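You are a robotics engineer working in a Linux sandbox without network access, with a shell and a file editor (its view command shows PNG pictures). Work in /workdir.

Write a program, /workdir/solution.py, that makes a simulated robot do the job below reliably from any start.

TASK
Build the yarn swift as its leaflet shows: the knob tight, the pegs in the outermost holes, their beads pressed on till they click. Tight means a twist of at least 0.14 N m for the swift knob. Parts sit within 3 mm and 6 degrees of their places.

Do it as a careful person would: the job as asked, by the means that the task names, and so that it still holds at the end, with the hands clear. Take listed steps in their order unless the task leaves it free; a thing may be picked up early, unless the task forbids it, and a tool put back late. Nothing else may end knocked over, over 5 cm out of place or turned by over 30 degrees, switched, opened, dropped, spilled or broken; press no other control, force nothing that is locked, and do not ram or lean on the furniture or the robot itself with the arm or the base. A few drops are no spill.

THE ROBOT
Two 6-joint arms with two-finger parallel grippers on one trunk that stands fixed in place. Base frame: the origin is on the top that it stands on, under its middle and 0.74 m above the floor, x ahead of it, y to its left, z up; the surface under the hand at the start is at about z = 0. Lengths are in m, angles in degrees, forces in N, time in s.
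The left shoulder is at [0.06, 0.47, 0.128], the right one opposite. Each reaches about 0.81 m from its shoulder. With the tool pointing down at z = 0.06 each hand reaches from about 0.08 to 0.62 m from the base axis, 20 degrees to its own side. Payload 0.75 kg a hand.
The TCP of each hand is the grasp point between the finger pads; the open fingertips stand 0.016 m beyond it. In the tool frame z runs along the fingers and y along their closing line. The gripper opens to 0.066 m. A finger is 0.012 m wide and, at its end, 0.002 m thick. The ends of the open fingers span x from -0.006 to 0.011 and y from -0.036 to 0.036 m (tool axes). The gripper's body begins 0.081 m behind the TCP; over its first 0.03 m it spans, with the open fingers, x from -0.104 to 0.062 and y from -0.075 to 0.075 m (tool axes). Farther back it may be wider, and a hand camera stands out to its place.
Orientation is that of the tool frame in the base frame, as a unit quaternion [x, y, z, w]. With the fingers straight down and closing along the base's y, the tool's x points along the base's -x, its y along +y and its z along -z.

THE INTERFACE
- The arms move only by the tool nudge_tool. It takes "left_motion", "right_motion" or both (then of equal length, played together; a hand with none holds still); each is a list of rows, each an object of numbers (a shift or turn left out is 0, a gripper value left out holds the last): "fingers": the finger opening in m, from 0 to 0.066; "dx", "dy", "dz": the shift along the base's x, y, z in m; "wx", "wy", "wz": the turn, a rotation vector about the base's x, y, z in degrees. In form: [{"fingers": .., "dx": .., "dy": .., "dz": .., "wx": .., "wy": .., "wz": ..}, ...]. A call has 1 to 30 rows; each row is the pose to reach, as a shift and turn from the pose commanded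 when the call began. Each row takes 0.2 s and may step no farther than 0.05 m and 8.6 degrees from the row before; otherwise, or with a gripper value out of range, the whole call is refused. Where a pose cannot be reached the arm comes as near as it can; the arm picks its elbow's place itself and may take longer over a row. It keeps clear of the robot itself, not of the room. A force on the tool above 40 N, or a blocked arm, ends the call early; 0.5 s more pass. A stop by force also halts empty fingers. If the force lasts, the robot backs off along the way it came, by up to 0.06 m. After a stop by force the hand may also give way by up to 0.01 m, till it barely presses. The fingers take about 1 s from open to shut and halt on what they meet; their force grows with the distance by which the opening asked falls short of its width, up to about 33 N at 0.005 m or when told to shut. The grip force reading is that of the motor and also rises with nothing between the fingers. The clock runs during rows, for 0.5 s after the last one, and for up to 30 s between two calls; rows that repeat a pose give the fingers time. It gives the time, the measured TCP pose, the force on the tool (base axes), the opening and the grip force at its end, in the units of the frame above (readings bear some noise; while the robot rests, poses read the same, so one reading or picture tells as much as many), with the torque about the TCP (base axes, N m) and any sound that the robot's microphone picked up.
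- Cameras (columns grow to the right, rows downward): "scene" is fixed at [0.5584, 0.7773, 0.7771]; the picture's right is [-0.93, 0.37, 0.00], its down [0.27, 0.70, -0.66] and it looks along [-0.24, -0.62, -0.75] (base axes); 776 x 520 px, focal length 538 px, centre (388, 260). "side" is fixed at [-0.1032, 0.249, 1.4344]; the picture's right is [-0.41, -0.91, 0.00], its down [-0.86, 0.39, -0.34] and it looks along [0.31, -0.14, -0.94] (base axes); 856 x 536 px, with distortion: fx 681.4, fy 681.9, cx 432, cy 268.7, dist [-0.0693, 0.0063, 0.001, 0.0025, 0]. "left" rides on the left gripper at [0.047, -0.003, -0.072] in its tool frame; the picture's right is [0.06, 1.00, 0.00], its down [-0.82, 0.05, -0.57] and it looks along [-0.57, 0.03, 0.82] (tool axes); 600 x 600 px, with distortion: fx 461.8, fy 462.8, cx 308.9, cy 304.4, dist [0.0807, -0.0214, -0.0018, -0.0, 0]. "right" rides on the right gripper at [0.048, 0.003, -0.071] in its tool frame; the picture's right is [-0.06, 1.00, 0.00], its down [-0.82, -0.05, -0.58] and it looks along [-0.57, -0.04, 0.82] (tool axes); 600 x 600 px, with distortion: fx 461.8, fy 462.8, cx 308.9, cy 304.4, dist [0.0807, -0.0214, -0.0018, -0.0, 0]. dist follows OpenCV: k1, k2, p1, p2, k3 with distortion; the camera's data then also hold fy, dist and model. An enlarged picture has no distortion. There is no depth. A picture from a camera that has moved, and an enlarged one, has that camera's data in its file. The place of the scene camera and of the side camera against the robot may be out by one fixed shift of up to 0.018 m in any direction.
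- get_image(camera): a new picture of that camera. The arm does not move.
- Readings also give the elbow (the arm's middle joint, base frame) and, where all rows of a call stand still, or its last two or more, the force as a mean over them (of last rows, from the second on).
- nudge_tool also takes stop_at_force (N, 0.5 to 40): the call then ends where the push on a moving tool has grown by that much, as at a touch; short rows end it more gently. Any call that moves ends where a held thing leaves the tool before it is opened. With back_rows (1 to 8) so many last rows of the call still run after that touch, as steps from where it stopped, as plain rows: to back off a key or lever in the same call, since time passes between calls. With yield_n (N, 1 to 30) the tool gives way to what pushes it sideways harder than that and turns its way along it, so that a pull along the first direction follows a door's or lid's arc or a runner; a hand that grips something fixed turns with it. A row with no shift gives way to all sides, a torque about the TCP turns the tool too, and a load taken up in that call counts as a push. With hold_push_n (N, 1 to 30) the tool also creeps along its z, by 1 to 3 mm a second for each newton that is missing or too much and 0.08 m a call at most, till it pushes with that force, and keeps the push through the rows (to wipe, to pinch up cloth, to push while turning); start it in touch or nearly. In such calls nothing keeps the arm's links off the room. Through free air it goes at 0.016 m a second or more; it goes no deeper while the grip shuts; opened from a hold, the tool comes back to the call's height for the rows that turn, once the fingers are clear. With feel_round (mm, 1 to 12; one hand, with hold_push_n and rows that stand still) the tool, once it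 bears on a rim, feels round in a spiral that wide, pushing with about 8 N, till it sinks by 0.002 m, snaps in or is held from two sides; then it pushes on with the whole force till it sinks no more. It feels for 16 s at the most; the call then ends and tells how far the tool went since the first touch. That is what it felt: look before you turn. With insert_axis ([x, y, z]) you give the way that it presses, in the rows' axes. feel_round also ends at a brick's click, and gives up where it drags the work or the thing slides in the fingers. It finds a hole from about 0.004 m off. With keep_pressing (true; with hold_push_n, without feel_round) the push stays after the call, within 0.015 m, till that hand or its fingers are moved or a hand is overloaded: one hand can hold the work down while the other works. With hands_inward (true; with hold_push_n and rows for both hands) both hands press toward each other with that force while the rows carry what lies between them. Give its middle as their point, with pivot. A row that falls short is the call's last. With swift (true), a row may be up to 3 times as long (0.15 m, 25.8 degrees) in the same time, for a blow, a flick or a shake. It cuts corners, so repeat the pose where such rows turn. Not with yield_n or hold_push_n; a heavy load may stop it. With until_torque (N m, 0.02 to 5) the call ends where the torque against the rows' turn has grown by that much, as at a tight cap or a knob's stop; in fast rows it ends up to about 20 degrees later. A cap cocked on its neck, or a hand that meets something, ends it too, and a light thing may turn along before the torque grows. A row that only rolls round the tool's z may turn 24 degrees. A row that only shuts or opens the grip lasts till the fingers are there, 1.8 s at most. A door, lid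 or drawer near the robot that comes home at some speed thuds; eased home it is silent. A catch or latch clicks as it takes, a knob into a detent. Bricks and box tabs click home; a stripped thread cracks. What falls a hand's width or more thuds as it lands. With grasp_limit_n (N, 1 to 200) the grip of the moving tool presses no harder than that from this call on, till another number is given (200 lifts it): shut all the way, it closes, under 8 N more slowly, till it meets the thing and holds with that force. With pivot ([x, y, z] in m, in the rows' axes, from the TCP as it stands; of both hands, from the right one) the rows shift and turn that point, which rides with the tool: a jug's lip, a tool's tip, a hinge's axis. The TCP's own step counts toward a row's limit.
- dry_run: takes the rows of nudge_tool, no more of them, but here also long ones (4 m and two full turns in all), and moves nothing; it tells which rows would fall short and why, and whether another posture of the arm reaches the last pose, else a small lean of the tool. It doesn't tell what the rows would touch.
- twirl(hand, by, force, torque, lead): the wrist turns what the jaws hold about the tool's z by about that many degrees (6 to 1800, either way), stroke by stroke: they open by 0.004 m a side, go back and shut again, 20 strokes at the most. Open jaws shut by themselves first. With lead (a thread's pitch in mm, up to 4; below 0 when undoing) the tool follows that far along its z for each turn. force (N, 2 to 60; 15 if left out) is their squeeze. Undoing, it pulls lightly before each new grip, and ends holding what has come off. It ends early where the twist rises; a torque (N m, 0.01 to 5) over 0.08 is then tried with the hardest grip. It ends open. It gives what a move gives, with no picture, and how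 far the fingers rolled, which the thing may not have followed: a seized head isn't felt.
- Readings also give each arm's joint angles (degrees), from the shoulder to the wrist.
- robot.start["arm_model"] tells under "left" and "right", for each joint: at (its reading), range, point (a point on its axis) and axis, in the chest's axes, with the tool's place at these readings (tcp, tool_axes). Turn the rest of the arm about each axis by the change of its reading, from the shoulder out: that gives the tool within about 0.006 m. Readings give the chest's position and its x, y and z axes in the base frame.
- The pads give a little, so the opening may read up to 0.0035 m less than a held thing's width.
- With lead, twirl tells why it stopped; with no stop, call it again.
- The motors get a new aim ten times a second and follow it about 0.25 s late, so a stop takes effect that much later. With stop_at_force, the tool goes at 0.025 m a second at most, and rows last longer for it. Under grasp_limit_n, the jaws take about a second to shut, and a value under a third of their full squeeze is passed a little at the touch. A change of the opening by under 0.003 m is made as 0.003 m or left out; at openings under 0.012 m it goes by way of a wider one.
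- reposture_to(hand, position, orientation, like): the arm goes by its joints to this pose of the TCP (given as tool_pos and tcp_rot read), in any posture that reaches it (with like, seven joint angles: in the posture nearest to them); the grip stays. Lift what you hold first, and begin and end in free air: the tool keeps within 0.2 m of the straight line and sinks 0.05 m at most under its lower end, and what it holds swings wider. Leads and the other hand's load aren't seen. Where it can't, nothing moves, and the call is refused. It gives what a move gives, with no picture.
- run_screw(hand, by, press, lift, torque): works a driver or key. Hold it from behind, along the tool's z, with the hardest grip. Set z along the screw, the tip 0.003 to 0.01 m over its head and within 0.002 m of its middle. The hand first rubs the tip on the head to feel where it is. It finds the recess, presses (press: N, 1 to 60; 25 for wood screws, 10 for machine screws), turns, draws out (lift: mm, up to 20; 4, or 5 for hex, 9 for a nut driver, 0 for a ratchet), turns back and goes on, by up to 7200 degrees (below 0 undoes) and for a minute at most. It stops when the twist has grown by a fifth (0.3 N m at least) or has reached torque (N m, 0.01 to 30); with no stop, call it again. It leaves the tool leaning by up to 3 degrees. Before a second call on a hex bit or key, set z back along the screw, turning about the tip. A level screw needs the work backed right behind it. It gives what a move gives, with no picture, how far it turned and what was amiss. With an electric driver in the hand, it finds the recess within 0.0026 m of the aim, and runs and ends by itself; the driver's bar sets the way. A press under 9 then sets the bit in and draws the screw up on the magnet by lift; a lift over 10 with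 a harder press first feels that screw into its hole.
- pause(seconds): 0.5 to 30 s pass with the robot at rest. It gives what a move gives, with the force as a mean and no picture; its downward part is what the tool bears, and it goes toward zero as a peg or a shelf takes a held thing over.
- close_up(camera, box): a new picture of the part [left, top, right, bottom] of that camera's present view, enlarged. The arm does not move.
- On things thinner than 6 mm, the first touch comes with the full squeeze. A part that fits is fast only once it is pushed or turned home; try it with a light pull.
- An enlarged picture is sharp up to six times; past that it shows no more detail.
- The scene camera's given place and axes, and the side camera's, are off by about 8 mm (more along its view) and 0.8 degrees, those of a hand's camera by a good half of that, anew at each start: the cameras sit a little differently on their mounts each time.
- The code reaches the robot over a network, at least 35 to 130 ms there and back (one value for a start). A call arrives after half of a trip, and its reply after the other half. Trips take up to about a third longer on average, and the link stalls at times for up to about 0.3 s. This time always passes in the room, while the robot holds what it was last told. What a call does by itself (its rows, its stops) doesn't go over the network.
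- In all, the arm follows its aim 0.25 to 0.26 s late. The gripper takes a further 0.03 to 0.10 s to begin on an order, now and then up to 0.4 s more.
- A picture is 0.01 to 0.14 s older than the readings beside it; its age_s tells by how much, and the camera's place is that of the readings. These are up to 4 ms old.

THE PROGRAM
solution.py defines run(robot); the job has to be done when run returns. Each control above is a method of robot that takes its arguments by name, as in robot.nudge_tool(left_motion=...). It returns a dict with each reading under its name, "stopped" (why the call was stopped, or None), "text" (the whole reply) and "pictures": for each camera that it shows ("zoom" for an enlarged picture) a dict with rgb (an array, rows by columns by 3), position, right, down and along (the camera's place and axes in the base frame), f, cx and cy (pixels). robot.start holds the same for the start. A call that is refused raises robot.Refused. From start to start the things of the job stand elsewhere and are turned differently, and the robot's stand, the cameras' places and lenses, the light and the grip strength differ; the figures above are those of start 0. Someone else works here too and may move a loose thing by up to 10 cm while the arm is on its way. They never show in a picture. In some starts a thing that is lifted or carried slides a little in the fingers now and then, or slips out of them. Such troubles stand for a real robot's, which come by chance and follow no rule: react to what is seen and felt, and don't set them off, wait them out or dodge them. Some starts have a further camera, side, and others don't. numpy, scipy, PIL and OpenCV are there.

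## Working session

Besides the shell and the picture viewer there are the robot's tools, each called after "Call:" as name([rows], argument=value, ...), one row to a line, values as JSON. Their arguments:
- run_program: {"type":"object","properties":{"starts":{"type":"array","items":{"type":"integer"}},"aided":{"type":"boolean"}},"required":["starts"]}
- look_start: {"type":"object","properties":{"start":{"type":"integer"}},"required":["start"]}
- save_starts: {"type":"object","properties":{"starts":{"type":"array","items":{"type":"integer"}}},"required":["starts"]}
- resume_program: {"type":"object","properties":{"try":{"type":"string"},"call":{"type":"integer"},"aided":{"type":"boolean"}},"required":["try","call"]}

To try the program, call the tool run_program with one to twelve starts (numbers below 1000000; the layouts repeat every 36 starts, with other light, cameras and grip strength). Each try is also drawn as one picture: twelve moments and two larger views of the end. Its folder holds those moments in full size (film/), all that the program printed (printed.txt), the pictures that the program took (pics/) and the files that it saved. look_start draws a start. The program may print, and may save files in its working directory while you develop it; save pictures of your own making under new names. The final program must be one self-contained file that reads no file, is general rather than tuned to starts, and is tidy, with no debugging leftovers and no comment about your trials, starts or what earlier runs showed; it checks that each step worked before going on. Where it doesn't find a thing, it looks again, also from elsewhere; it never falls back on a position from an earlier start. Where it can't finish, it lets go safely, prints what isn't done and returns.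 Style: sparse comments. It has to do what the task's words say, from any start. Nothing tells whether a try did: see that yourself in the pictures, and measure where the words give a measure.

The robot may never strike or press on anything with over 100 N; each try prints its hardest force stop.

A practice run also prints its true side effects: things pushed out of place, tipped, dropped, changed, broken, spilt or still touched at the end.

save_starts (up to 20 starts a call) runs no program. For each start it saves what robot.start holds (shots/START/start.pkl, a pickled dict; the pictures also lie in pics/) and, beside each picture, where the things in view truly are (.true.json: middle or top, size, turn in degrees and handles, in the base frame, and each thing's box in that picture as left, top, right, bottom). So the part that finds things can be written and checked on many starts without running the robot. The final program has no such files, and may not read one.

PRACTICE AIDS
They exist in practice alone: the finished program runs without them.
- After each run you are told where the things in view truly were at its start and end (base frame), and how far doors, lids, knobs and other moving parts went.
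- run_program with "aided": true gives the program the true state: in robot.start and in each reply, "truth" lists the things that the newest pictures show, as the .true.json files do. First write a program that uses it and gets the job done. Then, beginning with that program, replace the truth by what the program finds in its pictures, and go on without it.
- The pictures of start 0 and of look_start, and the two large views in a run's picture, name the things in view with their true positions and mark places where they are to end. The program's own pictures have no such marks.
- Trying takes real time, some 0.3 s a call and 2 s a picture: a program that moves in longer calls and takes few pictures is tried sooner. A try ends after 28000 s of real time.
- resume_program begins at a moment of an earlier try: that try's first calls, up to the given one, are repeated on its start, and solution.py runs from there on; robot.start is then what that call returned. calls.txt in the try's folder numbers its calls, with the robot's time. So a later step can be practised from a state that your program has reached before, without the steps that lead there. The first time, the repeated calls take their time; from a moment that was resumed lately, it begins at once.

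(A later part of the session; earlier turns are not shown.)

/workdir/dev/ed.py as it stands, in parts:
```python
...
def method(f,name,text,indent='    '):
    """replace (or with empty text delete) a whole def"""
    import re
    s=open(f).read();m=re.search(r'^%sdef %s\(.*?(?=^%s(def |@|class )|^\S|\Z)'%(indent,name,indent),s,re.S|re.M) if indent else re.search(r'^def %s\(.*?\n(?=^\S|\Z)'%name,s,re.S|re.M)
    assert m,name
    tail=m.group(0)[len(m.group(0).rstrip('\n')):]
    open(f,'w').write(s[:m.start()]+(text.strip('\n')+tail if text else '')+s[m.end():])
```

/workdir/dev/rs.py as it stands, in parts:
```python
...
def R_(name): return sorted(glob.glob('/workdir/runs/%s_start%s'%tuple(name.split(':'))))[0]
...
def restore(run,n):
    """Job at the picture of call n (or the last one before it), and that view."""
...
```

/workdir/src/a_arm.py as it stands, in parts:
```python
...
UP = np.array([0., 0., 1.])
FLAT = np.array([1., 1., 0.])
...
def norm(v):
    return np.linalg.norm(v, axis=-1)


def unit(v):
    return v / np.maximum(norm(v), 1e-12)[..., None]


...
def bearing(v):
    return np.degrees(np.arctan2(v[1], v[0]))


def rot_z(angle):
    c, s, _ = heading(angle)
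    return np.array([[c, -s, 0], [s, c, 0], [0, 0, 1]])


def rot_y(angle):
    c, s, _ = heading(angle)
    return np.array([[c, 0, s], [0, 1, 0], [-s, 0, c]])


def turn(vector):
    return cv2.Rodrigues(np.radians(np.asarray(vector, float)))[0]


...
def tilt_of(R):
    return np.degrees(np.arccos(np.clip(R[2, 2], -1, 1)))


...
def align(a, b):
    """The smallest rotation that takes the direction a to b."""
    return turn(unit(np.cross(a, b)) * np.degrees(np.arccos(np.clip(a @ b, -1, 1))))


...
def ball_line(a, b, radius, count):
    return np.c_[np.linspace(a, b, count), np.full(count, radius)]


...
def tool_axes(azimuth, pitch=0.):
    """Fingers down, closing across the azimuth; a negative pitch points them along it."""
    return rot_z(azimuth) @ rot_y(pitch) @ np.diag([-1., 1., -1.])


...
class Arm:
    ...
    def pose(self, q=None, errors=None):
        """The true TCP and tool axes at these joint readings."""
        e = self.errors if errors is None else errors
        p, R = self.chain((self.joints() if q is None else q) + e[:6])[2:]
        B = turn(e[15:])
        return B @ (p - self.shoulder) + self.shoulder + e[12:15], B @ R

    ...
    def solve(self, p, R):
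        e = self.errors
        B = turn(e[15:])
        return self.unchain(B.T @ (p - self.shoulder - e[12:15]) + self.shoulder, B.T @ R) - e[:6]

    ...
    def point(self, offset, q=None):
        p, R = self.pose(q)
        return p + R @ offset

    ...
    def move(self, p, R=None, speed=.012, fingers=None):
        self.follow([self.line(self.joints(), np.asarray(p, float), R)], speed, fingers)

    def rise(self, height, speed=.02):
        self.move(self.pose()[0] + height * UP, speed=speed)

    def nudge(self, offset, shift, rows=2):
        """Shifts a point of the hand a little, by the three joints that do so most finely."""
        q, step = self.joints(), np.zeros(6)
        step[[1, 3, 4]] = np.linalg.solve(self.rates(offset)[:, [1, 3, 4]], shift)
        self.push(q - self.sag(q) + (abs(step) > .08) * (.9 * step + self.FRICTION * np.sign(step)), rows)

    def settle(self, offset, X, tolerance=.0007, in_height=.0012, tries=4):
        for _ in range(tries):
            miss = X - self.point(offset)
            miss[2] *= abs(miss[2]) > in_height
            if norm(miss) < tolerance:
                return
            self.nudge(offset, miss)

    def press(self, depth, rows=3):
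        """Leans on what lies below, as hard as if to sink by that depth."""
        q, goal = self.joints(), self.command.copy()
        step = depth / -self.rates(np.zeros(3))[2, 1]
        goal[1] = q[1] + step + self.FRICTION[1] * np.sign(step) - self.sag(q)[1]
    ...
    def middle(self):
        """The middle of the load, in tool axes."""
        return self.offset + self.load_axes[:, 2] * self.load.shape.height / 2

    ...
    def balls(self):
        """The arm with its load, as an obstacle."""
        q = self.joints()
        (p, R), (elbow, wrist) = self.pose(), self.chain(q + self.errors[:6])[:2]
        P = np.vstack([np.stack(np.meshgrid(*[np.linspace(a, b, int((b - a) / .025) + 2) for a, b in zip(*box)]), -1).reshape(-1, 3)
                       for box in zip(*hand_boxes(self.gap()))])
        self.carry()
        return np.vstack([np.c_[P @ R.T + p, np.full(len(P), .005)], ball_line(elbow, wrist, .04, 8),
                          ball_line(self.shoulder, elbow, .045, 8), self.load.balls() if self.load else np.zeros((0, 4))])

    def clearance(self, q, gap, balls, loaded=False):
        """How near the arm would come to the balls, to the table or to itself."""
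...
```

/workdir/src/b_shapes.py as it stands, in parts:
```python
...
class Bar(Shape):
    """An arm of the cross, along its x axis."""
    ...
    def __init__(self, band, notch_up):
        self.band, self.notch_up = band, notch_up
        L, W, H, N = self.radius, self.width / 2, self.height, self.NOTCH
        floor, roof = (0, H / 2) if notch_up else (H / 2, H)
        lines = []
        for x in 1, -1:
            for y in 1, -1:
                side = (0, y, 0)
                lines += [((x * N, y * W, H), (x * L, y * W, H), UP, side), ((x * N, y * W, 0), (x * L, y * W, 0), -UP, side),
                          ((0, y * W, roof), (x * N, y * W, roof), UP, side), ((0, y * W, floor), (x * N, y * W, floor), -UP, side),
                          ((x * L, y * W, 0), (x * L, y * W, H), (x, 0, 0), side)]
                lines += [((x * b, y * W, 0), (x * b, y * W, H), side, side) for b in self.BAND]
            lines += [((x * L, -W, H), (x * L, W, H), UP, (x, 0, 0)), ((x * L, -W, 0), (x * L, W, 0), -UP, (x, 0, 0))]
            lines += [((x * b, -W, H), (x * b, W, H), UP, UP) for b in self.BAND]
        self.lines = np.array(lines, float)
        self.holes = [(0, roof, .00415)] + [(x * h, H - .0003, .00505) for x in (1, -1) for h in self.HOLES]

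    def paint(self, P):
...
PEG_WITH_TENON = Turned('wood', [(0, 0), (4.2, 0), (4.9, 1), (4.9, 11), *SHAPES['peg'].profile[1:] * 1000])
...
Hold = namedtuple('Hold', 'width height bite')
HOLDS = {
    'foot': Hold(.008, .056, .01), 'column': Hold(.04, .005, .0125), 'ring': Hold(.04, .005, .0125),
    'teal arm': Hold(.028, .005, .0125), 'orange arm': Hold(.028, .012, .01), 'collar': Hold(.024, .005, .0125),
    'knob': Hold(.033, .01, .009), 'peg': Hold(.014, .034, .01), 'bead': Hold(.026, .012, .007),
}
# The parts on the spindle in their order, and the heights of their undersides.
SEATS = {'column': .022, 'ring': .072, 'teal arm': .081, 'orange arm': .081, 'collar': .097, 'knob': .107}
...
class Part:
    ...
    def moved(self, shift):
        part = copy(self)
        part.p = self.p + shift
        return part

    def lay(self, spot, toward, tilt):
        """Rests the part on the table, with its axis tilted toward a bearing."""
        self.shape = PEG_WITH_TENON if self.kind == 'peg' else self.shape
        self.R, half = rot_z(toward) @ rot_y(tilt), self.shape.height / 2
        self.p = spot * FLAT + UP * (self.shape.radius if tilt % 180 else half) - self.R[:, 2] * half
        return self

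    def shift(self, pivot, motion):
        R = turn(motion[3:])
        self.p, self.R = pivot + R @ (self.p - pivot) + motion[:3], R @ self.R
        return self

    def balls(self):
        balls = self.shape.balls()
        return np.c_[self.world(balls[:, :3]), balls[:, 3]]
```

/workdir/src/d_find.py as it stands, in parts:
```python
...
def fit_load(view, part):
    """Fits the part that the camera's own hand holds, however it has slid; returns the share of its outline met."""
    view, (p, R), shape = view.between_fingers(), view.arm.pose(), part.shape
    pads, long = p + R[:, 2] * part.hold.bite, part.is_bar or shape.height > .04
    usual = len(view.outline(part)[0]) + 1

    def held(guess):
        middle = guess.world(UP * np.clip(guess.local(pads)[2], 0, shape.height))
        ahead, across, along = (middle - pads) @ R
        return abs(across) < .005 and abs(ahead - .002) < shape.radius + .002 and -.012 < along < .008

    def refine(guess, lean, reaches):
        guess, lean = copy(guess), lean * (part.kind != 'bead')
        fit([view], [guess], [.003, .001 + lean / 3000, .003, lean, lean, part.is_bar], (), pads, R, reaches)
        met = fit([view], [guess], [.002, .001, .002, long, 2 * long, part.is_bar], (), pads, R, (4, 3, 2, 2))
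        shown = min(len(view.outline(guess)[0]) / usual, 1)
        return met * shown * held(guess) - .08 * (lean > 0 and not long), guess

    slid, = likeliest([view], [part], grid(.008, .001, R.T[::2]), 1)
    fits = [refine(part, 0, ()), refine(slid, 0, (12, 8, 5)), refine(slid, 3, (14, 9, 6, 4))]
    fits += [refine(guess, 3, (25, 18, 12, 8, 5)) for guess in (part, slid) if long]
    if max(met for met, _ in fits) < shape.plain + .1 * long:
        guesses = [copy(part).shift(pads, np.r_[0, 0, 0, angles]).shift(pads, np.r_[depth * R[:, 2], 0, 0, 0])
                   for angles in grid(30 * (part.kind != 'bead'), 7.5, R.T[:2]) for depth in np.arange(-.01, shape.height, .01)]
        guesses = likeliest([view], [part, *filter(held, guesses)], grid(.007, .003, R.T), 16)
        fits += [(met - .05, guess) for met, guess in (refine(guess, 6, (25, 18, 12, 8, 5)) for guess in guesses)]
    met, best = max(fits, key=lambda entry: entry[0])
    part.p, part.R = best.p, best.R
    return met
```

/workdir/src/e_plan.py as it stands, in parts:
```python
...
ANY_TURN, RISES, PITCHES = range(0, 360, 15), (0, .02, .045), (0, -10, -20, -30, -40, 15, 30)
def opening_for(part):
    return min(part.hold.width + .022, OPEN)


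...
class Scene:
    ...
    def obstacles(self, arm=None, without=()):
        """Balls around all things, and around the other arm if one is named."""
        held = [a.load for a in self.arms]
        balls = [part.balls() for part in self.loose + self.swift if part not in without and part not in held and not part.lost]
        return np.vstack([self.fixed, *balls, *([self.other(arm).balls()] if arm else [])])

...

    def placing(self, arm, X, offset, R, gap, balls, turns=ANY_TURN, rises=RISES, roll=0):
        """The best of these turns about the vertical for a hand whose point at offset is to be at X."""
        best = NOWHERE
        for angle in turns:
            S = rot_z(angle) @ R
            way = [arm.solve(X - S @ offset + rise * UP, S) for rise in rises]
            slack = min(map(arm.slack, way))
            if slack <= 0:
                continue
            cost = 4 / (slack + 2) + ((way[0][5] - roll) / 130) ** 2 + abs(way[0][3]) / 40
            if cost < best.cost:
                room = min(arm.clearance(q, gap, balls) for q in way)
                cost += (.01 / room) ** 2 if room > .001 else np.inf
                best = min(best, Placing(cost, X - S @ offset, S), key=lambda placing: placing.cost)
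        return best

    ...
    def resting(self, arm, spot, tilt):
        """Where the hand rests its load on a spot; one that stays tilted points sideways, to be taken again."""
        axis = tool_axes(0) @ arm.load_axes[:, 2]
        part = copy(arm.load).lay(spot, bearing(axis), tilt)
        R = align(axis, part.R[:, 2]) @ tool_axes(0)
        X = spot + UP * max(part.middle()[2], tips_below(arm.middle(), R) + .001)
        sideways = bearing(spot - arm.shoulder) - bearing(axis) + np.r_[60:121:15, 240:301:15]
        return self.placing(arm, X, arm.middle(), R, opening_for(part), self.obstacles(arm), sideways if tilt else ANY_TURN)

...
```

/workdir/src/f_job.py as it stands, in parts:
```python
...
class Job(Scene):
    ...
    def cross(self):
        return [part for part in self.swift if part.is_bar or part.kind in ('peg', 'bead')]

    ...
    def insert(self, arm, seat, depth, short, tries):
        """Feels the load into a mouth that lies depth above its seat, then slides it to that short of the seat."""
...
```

View /workdir/view/m.png

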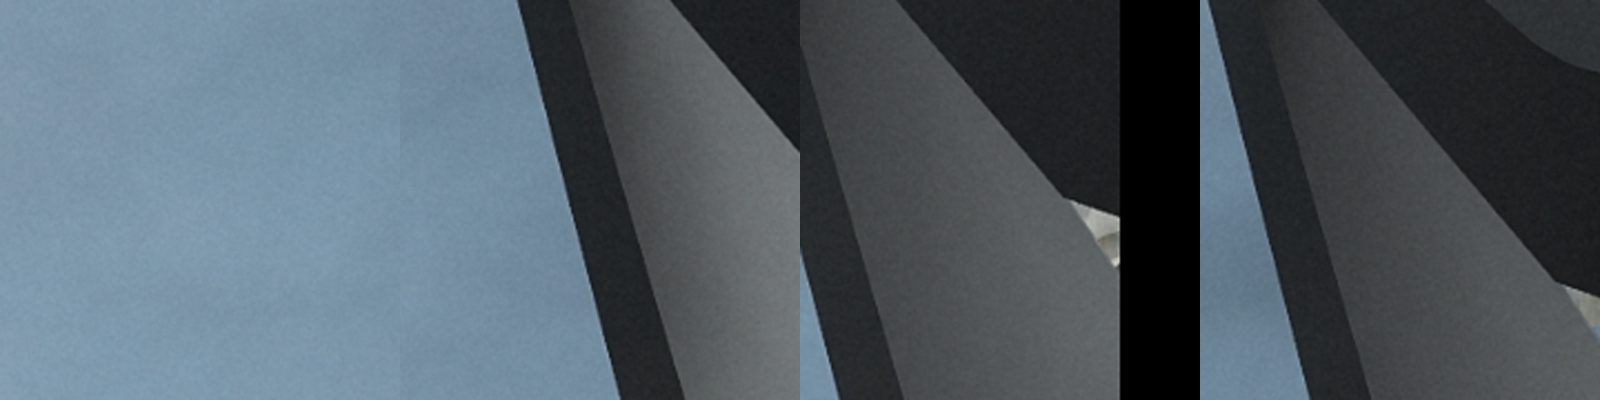

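```bash
cd /workdir && cp -r src /tmp/src_038 && python3 - <<'EOF'
import sys;sys.path.insert(0,'dev');from ed import *
# ---- arm
sub(A,"return turn(unit(np.cross(a, b)) * np.degrees","return turn(unit(np.cross(a, b) + [1e-9, 0, 0]) * np.degrees")
sub(A,"""            self.nudge(offset, miss)

""","""            self.nudge(offset, miss)
        if self.point(offset)[2] > X[2] + in_height:
            # Something is in the way below: take the weight off it.
            self.nudge(offset, .0005 * UP)

""")
sub(A,"""    def rise(self, height, speed=.02):""","""    def reach(self, offset, X, R, tolerance, mask=1):
        \"\"\"Brings a point of the hand to X, aiming beyond it by what it fell short.\"\"\"
        p = self.pose()[0]
        for _ in range(3):
            miss = (X - self.point(offset)) * mask
            if norm(miss) > tolerance:
                p = p + miss
                self.move(p, R, .008)

    def rise(self, height, speed=.02):""")
sub(A,"""np.full(len(P), .005)], ball_line(elbow, wrist, .04, 8),""","""np.full(len(P), .005)], self.base, ball_line(elbow, wrist, .04, 8),""")
# ---- shapes
sub(B,"""            lines += [((x * b, -W, H), (x * b, W, H), UP, UP) for b in self.BAND]
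        self.lines = np.array(lines, float)
        self.holes = [(0, roof, .00415)] + [(x * h, H - .0003, .00505) for x in (1, -1) for h in self.HOLES]
""","""            lines += [((x * b, -W, z), (x * b, W, z), up, up) for b in self.BAND for z, up in ((H, UP), (0, -UP))]
            lines += [((x * N, -W, H * notch_up), (x * N, W, H * notch_up), UP if notch_up else -UP, (-x, 0, 0))]
        self.lines = np.array(lines, float)
        self.holes = [(0, roof, .00415), (0, floor, .00415)] + [(x * h, H - .0003, .00505) for x in (1, -1) for h in self.HOLES]
""")
sub(B,"""# The parts on the spindle in""","""BAR_ON_EDGE = Hold(.016, .008, .016)
# The parts on the spindle in""")
method(B,'lay','''
    def lay(self, spot, toward, tilt):
        """Rests the part on the table, with its axis tilted toward a bearing."""
        self.shape = PEG_WITH_TENON if self.kind == 'peg' else self.shape
        self.hold = BAR_ON_EDGE if self.is_bar and tilt == 90 else HOLDS[self.kind]
        self.R, half = align(self.R[:, 2], rot_z(toward) @ rot_y(tilt) @ UP) @ self.R, self.shape.height / 2
        aside = Bar.width / 2 if self.is_bar else self.shape.radius
        self.p = spot * FLAT + UP * (aside if tilt % 180 else half) - self.R[:, 2] * half
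        return self

    def rolls(self):
        """A bar as it would lie on each of its four faces."""
        bars = [copy(self).shift(self.middle(), np.r_[0, 0, 0, angle * self.R[:, 0]]) for angle in range(0, 360, 90)]
        return [bar.lay(self.middle(), bearing(bar.R[:, 2]), 90 * round(tilt_of(bar.R) / 90)) for bar in bars]
''')
# ---- find
sub(D,"""        guesses = [copy(part).shift(pads, np.r_[0, 0, 0, angles]).shift(pads, np.r_[depth * R[:, 2], 0, 0, 0])
""","""        guesses = [part.moved(depth * R[:, 2]).shift(pads, np.r_[0, 0, 0, angles])
""")
# ---- plan
sub(E,"""            slack = min(map(arm.slack, way))
            if slack <= 0:
                continue
""","""            slack = min(map(arm.slack, way))
            if slack <= 0:
                continue
            # The last degrees of the elbow add hardly any reach.
            slack = min(slack, (min(q[2] for q in way) - arm.LOW[2]) ** 2 / 60)
""")
sub(E,"turns=ANY_TURN, rises=RISES, roll=0):","turns=ANY_TURN, rises=RISES, roll=0, loaded=False):")
sub(E,"room = min(arm.clearance(q, gap, balls) for q in way)","room = min(arm.clearance(q, gap, balls, loaded) for q in way)")
sub(E,"""        return self.placing(arm, X, arm.middle(), R, opening_for(part), self.obstacles(arm), sideways if tilt else ANY_TURN)""",
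"""        turns = sideways if tilt and not part.is_bar else ANY_TURN
        return self.placing(arm, X, arm.middle(), R, opening_for(part), self.obstacles(arm), turns, loaded=part.is_bar)""")
EOF
cd dev; cat > m1.py <<'EOF'
from rs import *
J,v=restore(R_('038:25'),196)
for arm in J.arms:
  for M in ([.27,0,.3],[.3,0,.26],[.24,0,.33]):
    M=np.array(M)
    print(arm.name,M,'bead',arm.solve(M,tool_axes(90*arm.side,-70)).round(), 'look',arm.solve(M-[0,.13*arm.side,.0],tool_axes(90*arm.side,-70)).round())
    for r in (90,-90): print('   bar',arm.solve(M,tool_axes(90*arm.side,-90)@rot_z(r)).round())
EOF
python3 m1.py
```

```text
right [0.27 0.   0.3 ] bead [ 53.  -0. 102.  74.  38. -79.] look [ 36. -17. 119.  76.  54. -87.]
   bar [ 52.   2. 112. 120.  46. -34.]
   bar [ 52.   2. 112. 120.  46. 146.]
right [0.3  0.   0.26] bead [ 49.   5. 103.  83.  40. -91.] look [ 32. -10. 121.  82.  55. -98.]
   bar [ 48.   9. 112. 122.  52. -39.]
   bar [ 48.   9. 112. 122.  52. 141.]
right [0.24 0.   0.33] bead [ 57.  -4. 100.  66.  36. -68.] look [ 40. -23. 118.  71.  52. -78.]
   bar [ 56.  -3. 113. 119.  40. -29.]
   bar [ 56.  -3. 113. 119.  40. 151.]
left [0.27 0.   0.3 ] bead [-53.  -0. 102. -69.  40.  81.] look [-36. -17. 120. -72.  56.  89.]
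   bar [ -52.    2.  113. -116.   47. -144.]
   bar [ -52.    2.  113. -116.   47.   36.]
left [0.3  0.   0.26] bead [-50.   5. 103. -78.  42.  93.] look [-32. -11. 121. -77.  57. 100.]
   bar [ -48.    9.  112. -118.   53. -139.]
   bar [ -48.    9.  112. -118.   53.   41.]
left [0.24 0.   0.33] bead [-57.  -4. 100. -61.  38.  70.] look [-40. -23. 118. -66.  54.  80.]
   bar [ -56.   -3.  113. -114.   42. -149.]
   bar [ -56.   -3.  113. -114.   42.   31.]
```

```bash
cd /workdir; wc -l src/*; cat src/a_arm.py
```

```text
   412 src/a_arm.py
   217 src/b_shapes.py
   276 src/c_view.py
   190 src/d_find.py
   173 src/e_plan.py
   781 src/f_job.py
  2049 total
"""Builds the yarn swift with two soft arms, guided by their hand cameras. Metres and degrees."""
from collections import namedtuple
from copy import copy
from functools import lru_cache
from itertools import chain, product

import cv2
import numpy as np
from scipy.optimize import least_squares
from scipy.spatial.distance import cdist
from scipy.spatial.transform import Rotation

UP = np.array([0., 0., 1.])
FLAT = np.array([1., 1., 0.])
OPEN = .066


class Failed(Exception):
    """A step did not work."""


def norm(v):
    return np.linalg.norm(v, axis=-1)


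def unit(v):
    return v / np.maximum(norm(v), 1e-12)[..., None]


def wrap(angle, period=360):
    return (angle + period / 2) % period - period / 2


def heading(angle):
    return np.array([np.cos(np.radians(angle)), np.sin(np.radians(angle)), 0.])


def bearing(v):
    return np.degrees(np.arctan2(v[1], v[0]))


def rot_z(angle):
    c, s, _ = heading(angle)
    return np.array([[c, -s, 0], [s, c, 0], [0, 0, 1]])


def rot_y(angle):
    c, s, _ = heading(angle)
    return np.array([[c, 0, s], [0, 1, 0], [-s, 0, c]])


def turn(vector):
    return cv2.Rodrigues(np.radians(np.asarray(vector, float)))[0]


def turn_of(R):
    return Rotation.from_matrix(R).as_rotvec(degrees=True)


def tilt_of(R):
    return np.degrees(np.arccos(np.clip(R[2, 2], -1, 1)))


def tilt_between(A, B):
    return np.degrees(np.arccos(np.clip((np.sum(A * B) - 1) / 2, -1, 1)))


def align(a, b):
    """The smallest rotation that takes the direction a to b."""
    return turn(unit(np.cross(a, b) + [1e-9, 0, 0]) * np.degrees(np.arccos(np.clip(a @ b, -1, 1))))


def segment_distance(X, a, b):
    t = np.clip(((X - a) * (b - a)).sum(-1) / np.maximum(norm(b - a) ** 2, 1e-12), 0, 1)
    return norm(X - a - t[..., None] * (b - a))


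def ball_line(a, b, radius, count):
    return np.c_[np.linspace(a, b, count), np.full(count, radius)]


def ball_ring(middle, reach, radius):
    around = np.linspace(0, 360, int(5 * reach / radius), endpoint=False)
    return np.array([[*(middle + reach * heading(a)), radius] for a in around])


def tool_axes(azimuth, pitch=0.):
    """Fingers down, closing across the azimuth; a negative pitch points them along it."""
    return rot_z(azimuth) @ rot_y(pitch) @ np.diag([-1., 1., -1.])


def camera_axes(picture):
    u, _, v = np.linalg.svd(np.array([picture['right'], picture['down'], picture['along']], float).T)
    return u @ v


@lru_cache
def hand_boxes(gap):
    """Lowest and highest corners of boxes around the hand, in tool axes."""
    z = np.array([16, 9, 1, -10, -26, -46, -70])
    grown, y = np.minimum((16 - z[1:]) / 58, 1), gap * 500
    boxes = [((-4 - 24 * g, side * y, low), (8 + 20 * g, side * (y + 2 + 25 * g), high))
             for g, low, high in zip(grown, z[1:], z) for side in (1, -1)]
    boxes += [((-25, -75, -98), (25, 75, -70)), ((25, -14, -95), (63, 14, -72)),
              ((-120, -25, -140), (0, 25, -90)), ((-42, -42, -230), (42, 42, -98))]
    return np.min(boxes, 1) / 1000, np.max(boxes, 1) / 1000


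class Link:
    """The robot, with its newest readings and what it has heard."""

    def __init__(self, robot):
        self.robot, self.readings, self.sounds, self.adrift = robot, robot.start, '', {'left', 'right'}

    def call(self, name, **arguments):
        try:
            reply = getattr(self.robot, name)(**arguments)
        except self.robot.Refused as refusal:
            raise Failed(f'{name} was refused: {refusal}')
        if reply.get('stopped'):
            self.adrift = {'left', 'right'}
        if 'left_tool_pos' in reply:
            self.readings = reply
        self.sounds += ' ' + str(reply.get('heard') or '')
        return reply


class Arm:
    UPPER, FORE, HAND = np.array([.0596, 0, .3]), .3, .1998
    LOW = np.array([-170, -90, 20, -165, 8, -170])
    HIGH = np.array([170, 68, 168, 165, 123, 170])
    FRICTION = np.array([.3, .55, .45, .2, .15, .33])
    # Spread of the errors: joint zeros, camera turn and shift, base shift and turn.
    ERRORS = np.r_[1.5, 1, 1, 4, 3, 4, [.4] * 3, [.004] * 3, [.006] * 3, [.5] * 3]

    def __init__(self, link, name):
        self.link, self.name = link, name
        start = link.readings
        model, picture = start['arm_model'][name], start['pictures'][name]
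        self.shoulder = np.add(start['chest position'], model['point'][1])
        self.base = np.vstack([ball_ring(self.shoulder * FLAT + .05 * UP, .09, .03), [*self.shoulder, .055]])
        self.side = 1 if name == 'right' else -1
        p, R = np.array(self.read('tool_pos')), Rotation.from_quat(self.read('tcp_rot')).as_matrix()
        self.mount = R.T @ (picture['position'] - p), R.T @ camera_axes(picture)
        self.errors, self.known = np.zeros(18), (None, None)
        self.command = self.joints()
        self.load = self.offset = self.load_axes = self.table_colour = None

    def read(self, key):
        return self.link.readings[f'{self.name}_{key}']

    def chain(self, q):
        """Nominal elbow, wrist, TCP and tool axes."""
        R = rot_z(q[0]) @ rot_y(q[1])
        elbow = self.shoulder + R @ self.UPPER
        R = R @ rot_y(q[2])
        wrist = elbow + R[:, 2] * self.FORE
        R = R @ rot_z(q[3]) @ rot_y(q[4]) @ rot_z(q[5])
        return elbow, wrist, wrist + R[:, 2] * self.HAND, R

    def unchain(self, p, R):
        w = p - R[:, 2] * self.HAND - self.shoulder
        upper, bend = norm(self.UPPER), np.arctan2(self.UPPER[0], self.UPPER[2])
        e = np.arccos(np.clip((w @ w - upper ** 2 - self.FORE ** 2) / (2 * upper * self.FORE), -1, 1))
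        lift = np.arctan2(norm(w[:2]), w[2]) - np.arctan2(self.FORE * np.sin(e), upper + self.FORE * np.cos(e))
        q = np.degrees([np.arctan2(w[1], w[0]), lift - bend, e + bend])
        M = (rot_z(q[0]) @ rot_y(q[1] + q[2])).T @ R
        return np.r_[q, bearing(M[:, 2]), tilt_of(M), bearing(M[2] * [-1, 1, 1])]

    def joints(self):
        """The joint readings, made finer by the reading of the tool's position."""
        if self.known[0] is not self.link.readings:
            q = np.delete(self.read('joint angles'), 2) * [self.side, 1, 1, self.side, 1, self.side]
            p = self.chain(q)[2]
            J = np.array([self.chain(q + d)[2] - p for d in np.eye(6) / 10]).T * 10
            self.known = self.link.readings, q + J.T @ np.linalg.solve(J @ J.T + 2e-6 * np.eye(3), self.read('tool_pos') - p)
        return self.known[1].copy()

    def pose(self, q=None, errors=None):
        """The true TCP and tool axes at these joint readings."""
        e = self.errors if errors is None else errors
        p, R = self.chain((self.joints() if q is None else q) + e[:6])[2:]
        B = turn(e[15:])
        return B @ (p - self.shoulder) + self.shoulder + e[12:15], B @ R

    def camera(self, q, errors=None):
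        e = self.errors if errors is None else errors
        p, R = self.pose(q, e)
        return p + R @ (self.mount[0] + e[9:12]), R @ turn(e[6:9]) @ self.mount[1]

    def solve(self, p, R):
        e = self.errors
        B = turn(e[15:])
        return self.unchain(B.T @ (p - self.shoulder - e[12:15]) + self.shoulder, B.T @ R) - e[:6]

    def slack(self, q):
        return min((q - self.LOW).min(), (self.HIGH - q).min())

    def point(self, offset, q=None):
        p, R = self.pose(q)
        return p + R @ offset

    def rates(self, offset):
        """How a point of the hand moves per degree of each joint."""
        q = self.joints()
        return np.array([self.point(offset, q + d) - self.point(offset, q - d) for d in np.eye(6) / 2]).T

    def sag(self, q):
        return np.array([0, 2 * norm((self.chain(q)[1] - self.shoulder)[:2]), .5, 0, 0, 0])

    def play(self, commands, fingers=None, **options):
        """Sends joint commands as rows; returns why the motion was stopped, if it was."""
        for first in range(0, len(commands), 30):
            p0, R0 = self.chain(self.command)[2:]
            rows = []
            for q in commands[first:first + 30]:
                p, R = self.chain(q)[2:]
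                rows.append(dict(zip(('dx', 'dy', 'dz', 'wx', 'wy', 'wz'), np.r_[p - p0, turn_of(R @ R0.T)].tolist())))
                if fingers is not None:
                    rows[-1]['fingers'] = float(np.clip(fingers, 0, OPEN))
            stopped = self.link.call('nudge_tool', **{self.name + '_motion': rows}, **options)['stopped']
            self.command = self.joints() if stopped else q.copy()
            if stopped:
                return stopped
        return None

    def run(self, commands, fingers=None):
        stopped = self.play(commands, fingers)
        if stopped:
            raise Failed(f'the {self.name} arm was stopped: {stopped}')

    def push(self, goal, rows):
        self.run(np.linspace(self.command, goal, max(rows, len(self.bridge(self.command, goal))) + 1)[1:])

    def grip(self, opening):
        self.play([self.command], opening)
        return self.gap()

    def sync(self):
        """Ties the commanded pose to the measured one; only in free air."""
        q = self.joints()
        q = q - self.sag(q)
        p, R = self.chain(q)[2:]
        try:
            self.link.call('reposture_to', hand=self.name, position=p.tolist(),
                           orientation=Rotation.from_matrix(R).as_quat().tolist())
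        except Failed:
            return
        self.command = q
        self.link.adrift.discard(self.name)

    def line(self, q, p, R=None):
        """Joints along the straight way from the joints q to a pose."""
        p0, R0 = self.pose(q)
        w = turn_of(R @ R0.T) if R is not None else np.zeros(3)
        n = int(max(norm(p - p0) / .012, norm(w) / 4)) + 1
        way = [self.solve(p0 + (p - p0) * t, turn(w * t) @ R0) for t in np.arange(1, n + 1) / n]
        return [q] + [np.clip(s, self.LOW - 2, self.HIGH + 2) for s in way]

    def follow(self, legs, speed=.035, fingers=None):
        """Runs through legs of joint waypoints, leading each joint by its friction and sag."""
        rows = [legs[0][0]]
        for leg in legs:
            leg = np.array(leg)
            poses = [self.chain(q)[2:] for q in leg]
            steps = [max(norm(b[0] - a[0]) / speed, tilt_between(a[1], b[1]) / 7, abs(d).max() / 7, 1e-6)
                     for a, b, d in zip(poses, poses[1:], np.diff(leg, axis=0))]
            gone = np.r_[0, np.cumsum(steps)]
            n = int(gone[-1] + 1.7)
            marks = np.minimum(np.arange(1, n + 1) / (n - .7), 1) * gone[-1]
            rows += list(np.array([np.interp(marks, gone, joint) for joint in leg.T]).T)
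        lead = self.command + self.sag(rows[0]) - rows[0]
        commands = [self.command]
        for a, b in zip(rows, rows[1:]):
            lead = np.clip(lead + 4 * (b - a), -self.FRICTION, self.FRICTION)
            commands += self.bridge(commands[-1], b + lead - self.sag(b))
        self.run(commands[1:], fingers)

    def bridge(self, a, b):
        """Rows from one command to the next within the limits of a step."""
        (p0, R0), (p1, R1) = self.chain(a)[2:], self.chain(b)[2:]
        n = int(max(norm(p1 - p0) / .046, tilt_between(R0, R1) / 8.2)) + 1
        return list(np.linspace(a, b, n + 1)[1:])

    def move(self, p, R=None, speed=.012, fingers=None):
        self.follow([self.line(self.joints(), np.asarray(p, float), R)], speed, fingers)

    def reach(self, offset, X, R, tolerance, mask=1):
        """Brings a point of the hand to X, aiming beyond it by what it fell short."""
        p = self.pose()[0]
        for _ in range(3):
            miss = (X - self.point(offset)) * mask
            if norm(miss) > tolerance:
                p = p + miss
                self.move(p, R, .008)

    def rise(self, height, speed=.02):
        self.move(self.pose()[0] + height * UP, speed=speed)

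    def nudge(self, offset, shift, rows=2):
        """Shifts a point of the hand a little, by the three joints that do so most finely."""
        q, step = self.joints(), np.zeros(6)
        step[[1, 3, 4]] = np.linalg.solve(self.rates(offset)[:, [1, 3, 4]], shift)
        self.push(q - self.sag(q) + (abs(step) > .08) * (.9 * step + self.FRICTION * np.sign(step)), rows)

    def settle(self, offset, X, tolerance=.0007, in_height=.0012, tries=4):
        for _ in range(tries):
            miss = X - self.point(offset)
            miss[2] *= abs(miss[2]) > in_height
            if norm(miss) < tolerance:
                return
            self.nudge(offset, miss)
        if self.point(offset)[2] > X[2] + in_height:
            # Something is in the way below: take the weight off it.
            self.nudge(offset, .0005 * UP)

    def press(self, depth, rows=3):
        """Leans on what lies below, as hard as if to sink by that depth."""
        q, goal = self.joints(), self.command.copy()
        step = depth / -self.rates(np.zeros(3))[2, 1]
        goal[1] = q[1] + step + self.FRICTION[1] * np.sign(step) - self.sag(q)[1]
        self.push(goal, rows)

    def relax(self):
        self.push(self.joints() - self.sag(self.joints()), 2)

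    def rub(self, offset, X, tries):
        """Slides a point of the load over a rim towards X, pressing lightly; tells whether it dropped in."""
        drag, last = .0015, None
        for k in range(tries):
            q, P, rates = self.joints(), self.point(offset), self.rates(offset)
            if P[2] < X[2] - .002:
                break
            miss, touching = (X - P)[:2], P[2] < X[2] + .002
            if last is not None:
                went = (P - last[0])[:2] @ last[1] / (last[1] @ last[1])
                drag = np.clip(drag + .001 * (went < .4) - .0007 * (went > 1.6), .0005, .005)
            if touching and norm(miss) < .0007:
                miss = .001 * heading(137 * k)[:2]
            last = (P, miss) if touching else None
            lean = np.linalg.solve(rates[:2, 3:5], miss * (1 + drag / norm(miss) if touching else .5))
            goal = self.command.copy()
            goal[3:5] = lean + (q[3:5] + self.FRICTION[3:5] * np.clip(lean / .15, -1, 1) if touching else goal[3:5])
            goal[1] = q[1] + (X[2] - P[2] - .0035) / rates[2, 1] + self.FRICTION[1] - self.sag(q)[1]
            self.push(goal, 5)
        return self.point(offset)[2] < X[2] - .002

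    def peck(self, offset, X):
        """Lets a point of the load down through X with a few newtons at most; tells whether it sank in."""
        stalls, P = 0, self.point(offset)
        for _ in range(8):
            if stalls == 2 or P[2] < X[2] - .0045:
                break
            self.nudge(offset, (X - P) * FLAT * (P[2] > X[2]) - .0035 * UP)
            last, P = P, self.point(offset)
            trace('peck', miss=P - X)
            stalls += P[2] > max(last[2] - .0019, X[2] - .003)
        return P[2] < X[2] - .003

    def roll(self, angle, step=22, **options):
        """Turns about the tool's z, clockwise from above; returns why it was stopped, if it was."""
        return self.play(np.linspace(self.command, self.command + np.eye(6)[5] * angle, int(abs(angle) / step) + 2)[1:], **options)

    def take(self, part):
        p, R = self.pose()
        self.load, self.offset, self.load_axes = part, (part.p - p) @ R, R.T @ part.R

    def carry(self):
        if self.load:
            p, R = self.pose()
            self.load.p, self.load.R = p + R @ self.offset, R @ self.load_axes

    def middle(self):
        """The middle of the load, in tool axes."""
        return self.offset + self.load_axes[:, 2] * self.load.shape.height / 2

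    def gap(self):
        return round(self.read('finger_gap'), 3)

    def holds(self):
        return self.load is not None and .004 < self.gap() < self.load.hold.width + .012

    def slid(self):
        """How far the load has slid from between the pads."""
        hold = self.load.hold
        return norm((self.offset + self.load_axes[:, 2] * hold.height - hold.bite * UP)[self.load.is_bar:])

    def balls(self):
        """The arm with its load, as an obstacle."""
        q = self.joints()
        (p, R), (elbow, wrist) = self.pose(), self.chain(q + self.errors[:6])[:2]
        P = np.vstack([np.stack(np.meshgrid(*[np.linspace(a, b, int((b - a) / .025) + 2) for a, b in zip(*box)]), -1).reshape(-1, 3)
                       for box in zip(*hand_boxes(self.gap()))])
        self.carry()
        return np.vstack([np.c_[P @ R.T + p, np.full(len(P), .005)], self.base, ball_line(elbow, wrist, .04, 8),
                          ball_line(self.shoulder, elbow, .045, 8), self.load.balls() if self.load else np.zeros((0, 4))])

    def clearance(self, q, gap, balls, loaded=False):
        """How near the arm would come to the balls, to the table or to itself."""
        (p, R), (low, high) = self.pose(q), hand_boxes(gap)
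        elbow, wrist, p0, R0 = self.chain(q)
        room = (segment_distance(balls[:, :3], *self.chain(q + self.errors[:6])[:2]) - balls[:, 3]).min() - .04
        above = p[2] + np.minimum(low * R[2], high * R[2])[-4:].sum(1).min()
        own = np.vstack([self.base, ball_line(self.shoulder, elbow, .04, 8), ball_line(elbow, .7 * wrist + .3 * elbow, .015, 8)])
        balls = balls[norm(balls[:, :3] - p + .06 * R[:, 2]) < .25]
        P = np.vstack([(balls[:, :3] - p) @ R, (own[:, :3] - p0) @ R0])
        distance = norm(np.maximum(np.maximum(low - P[:, None], P[:, None] - high), 0)).min(1)
        if loaded:
            held = self.load.shape.balls()
            distance = np.minimum(distance, (cdist(P, held[:, :3] @ self.load_axes.T + self.offset) - held[:, 3]).min(1))
        distance -= np.r_[balls[:, 3], own[:, 3]]
        return min(room, above, distance[:-8].min(), 5 * distance[-8:].min())
```

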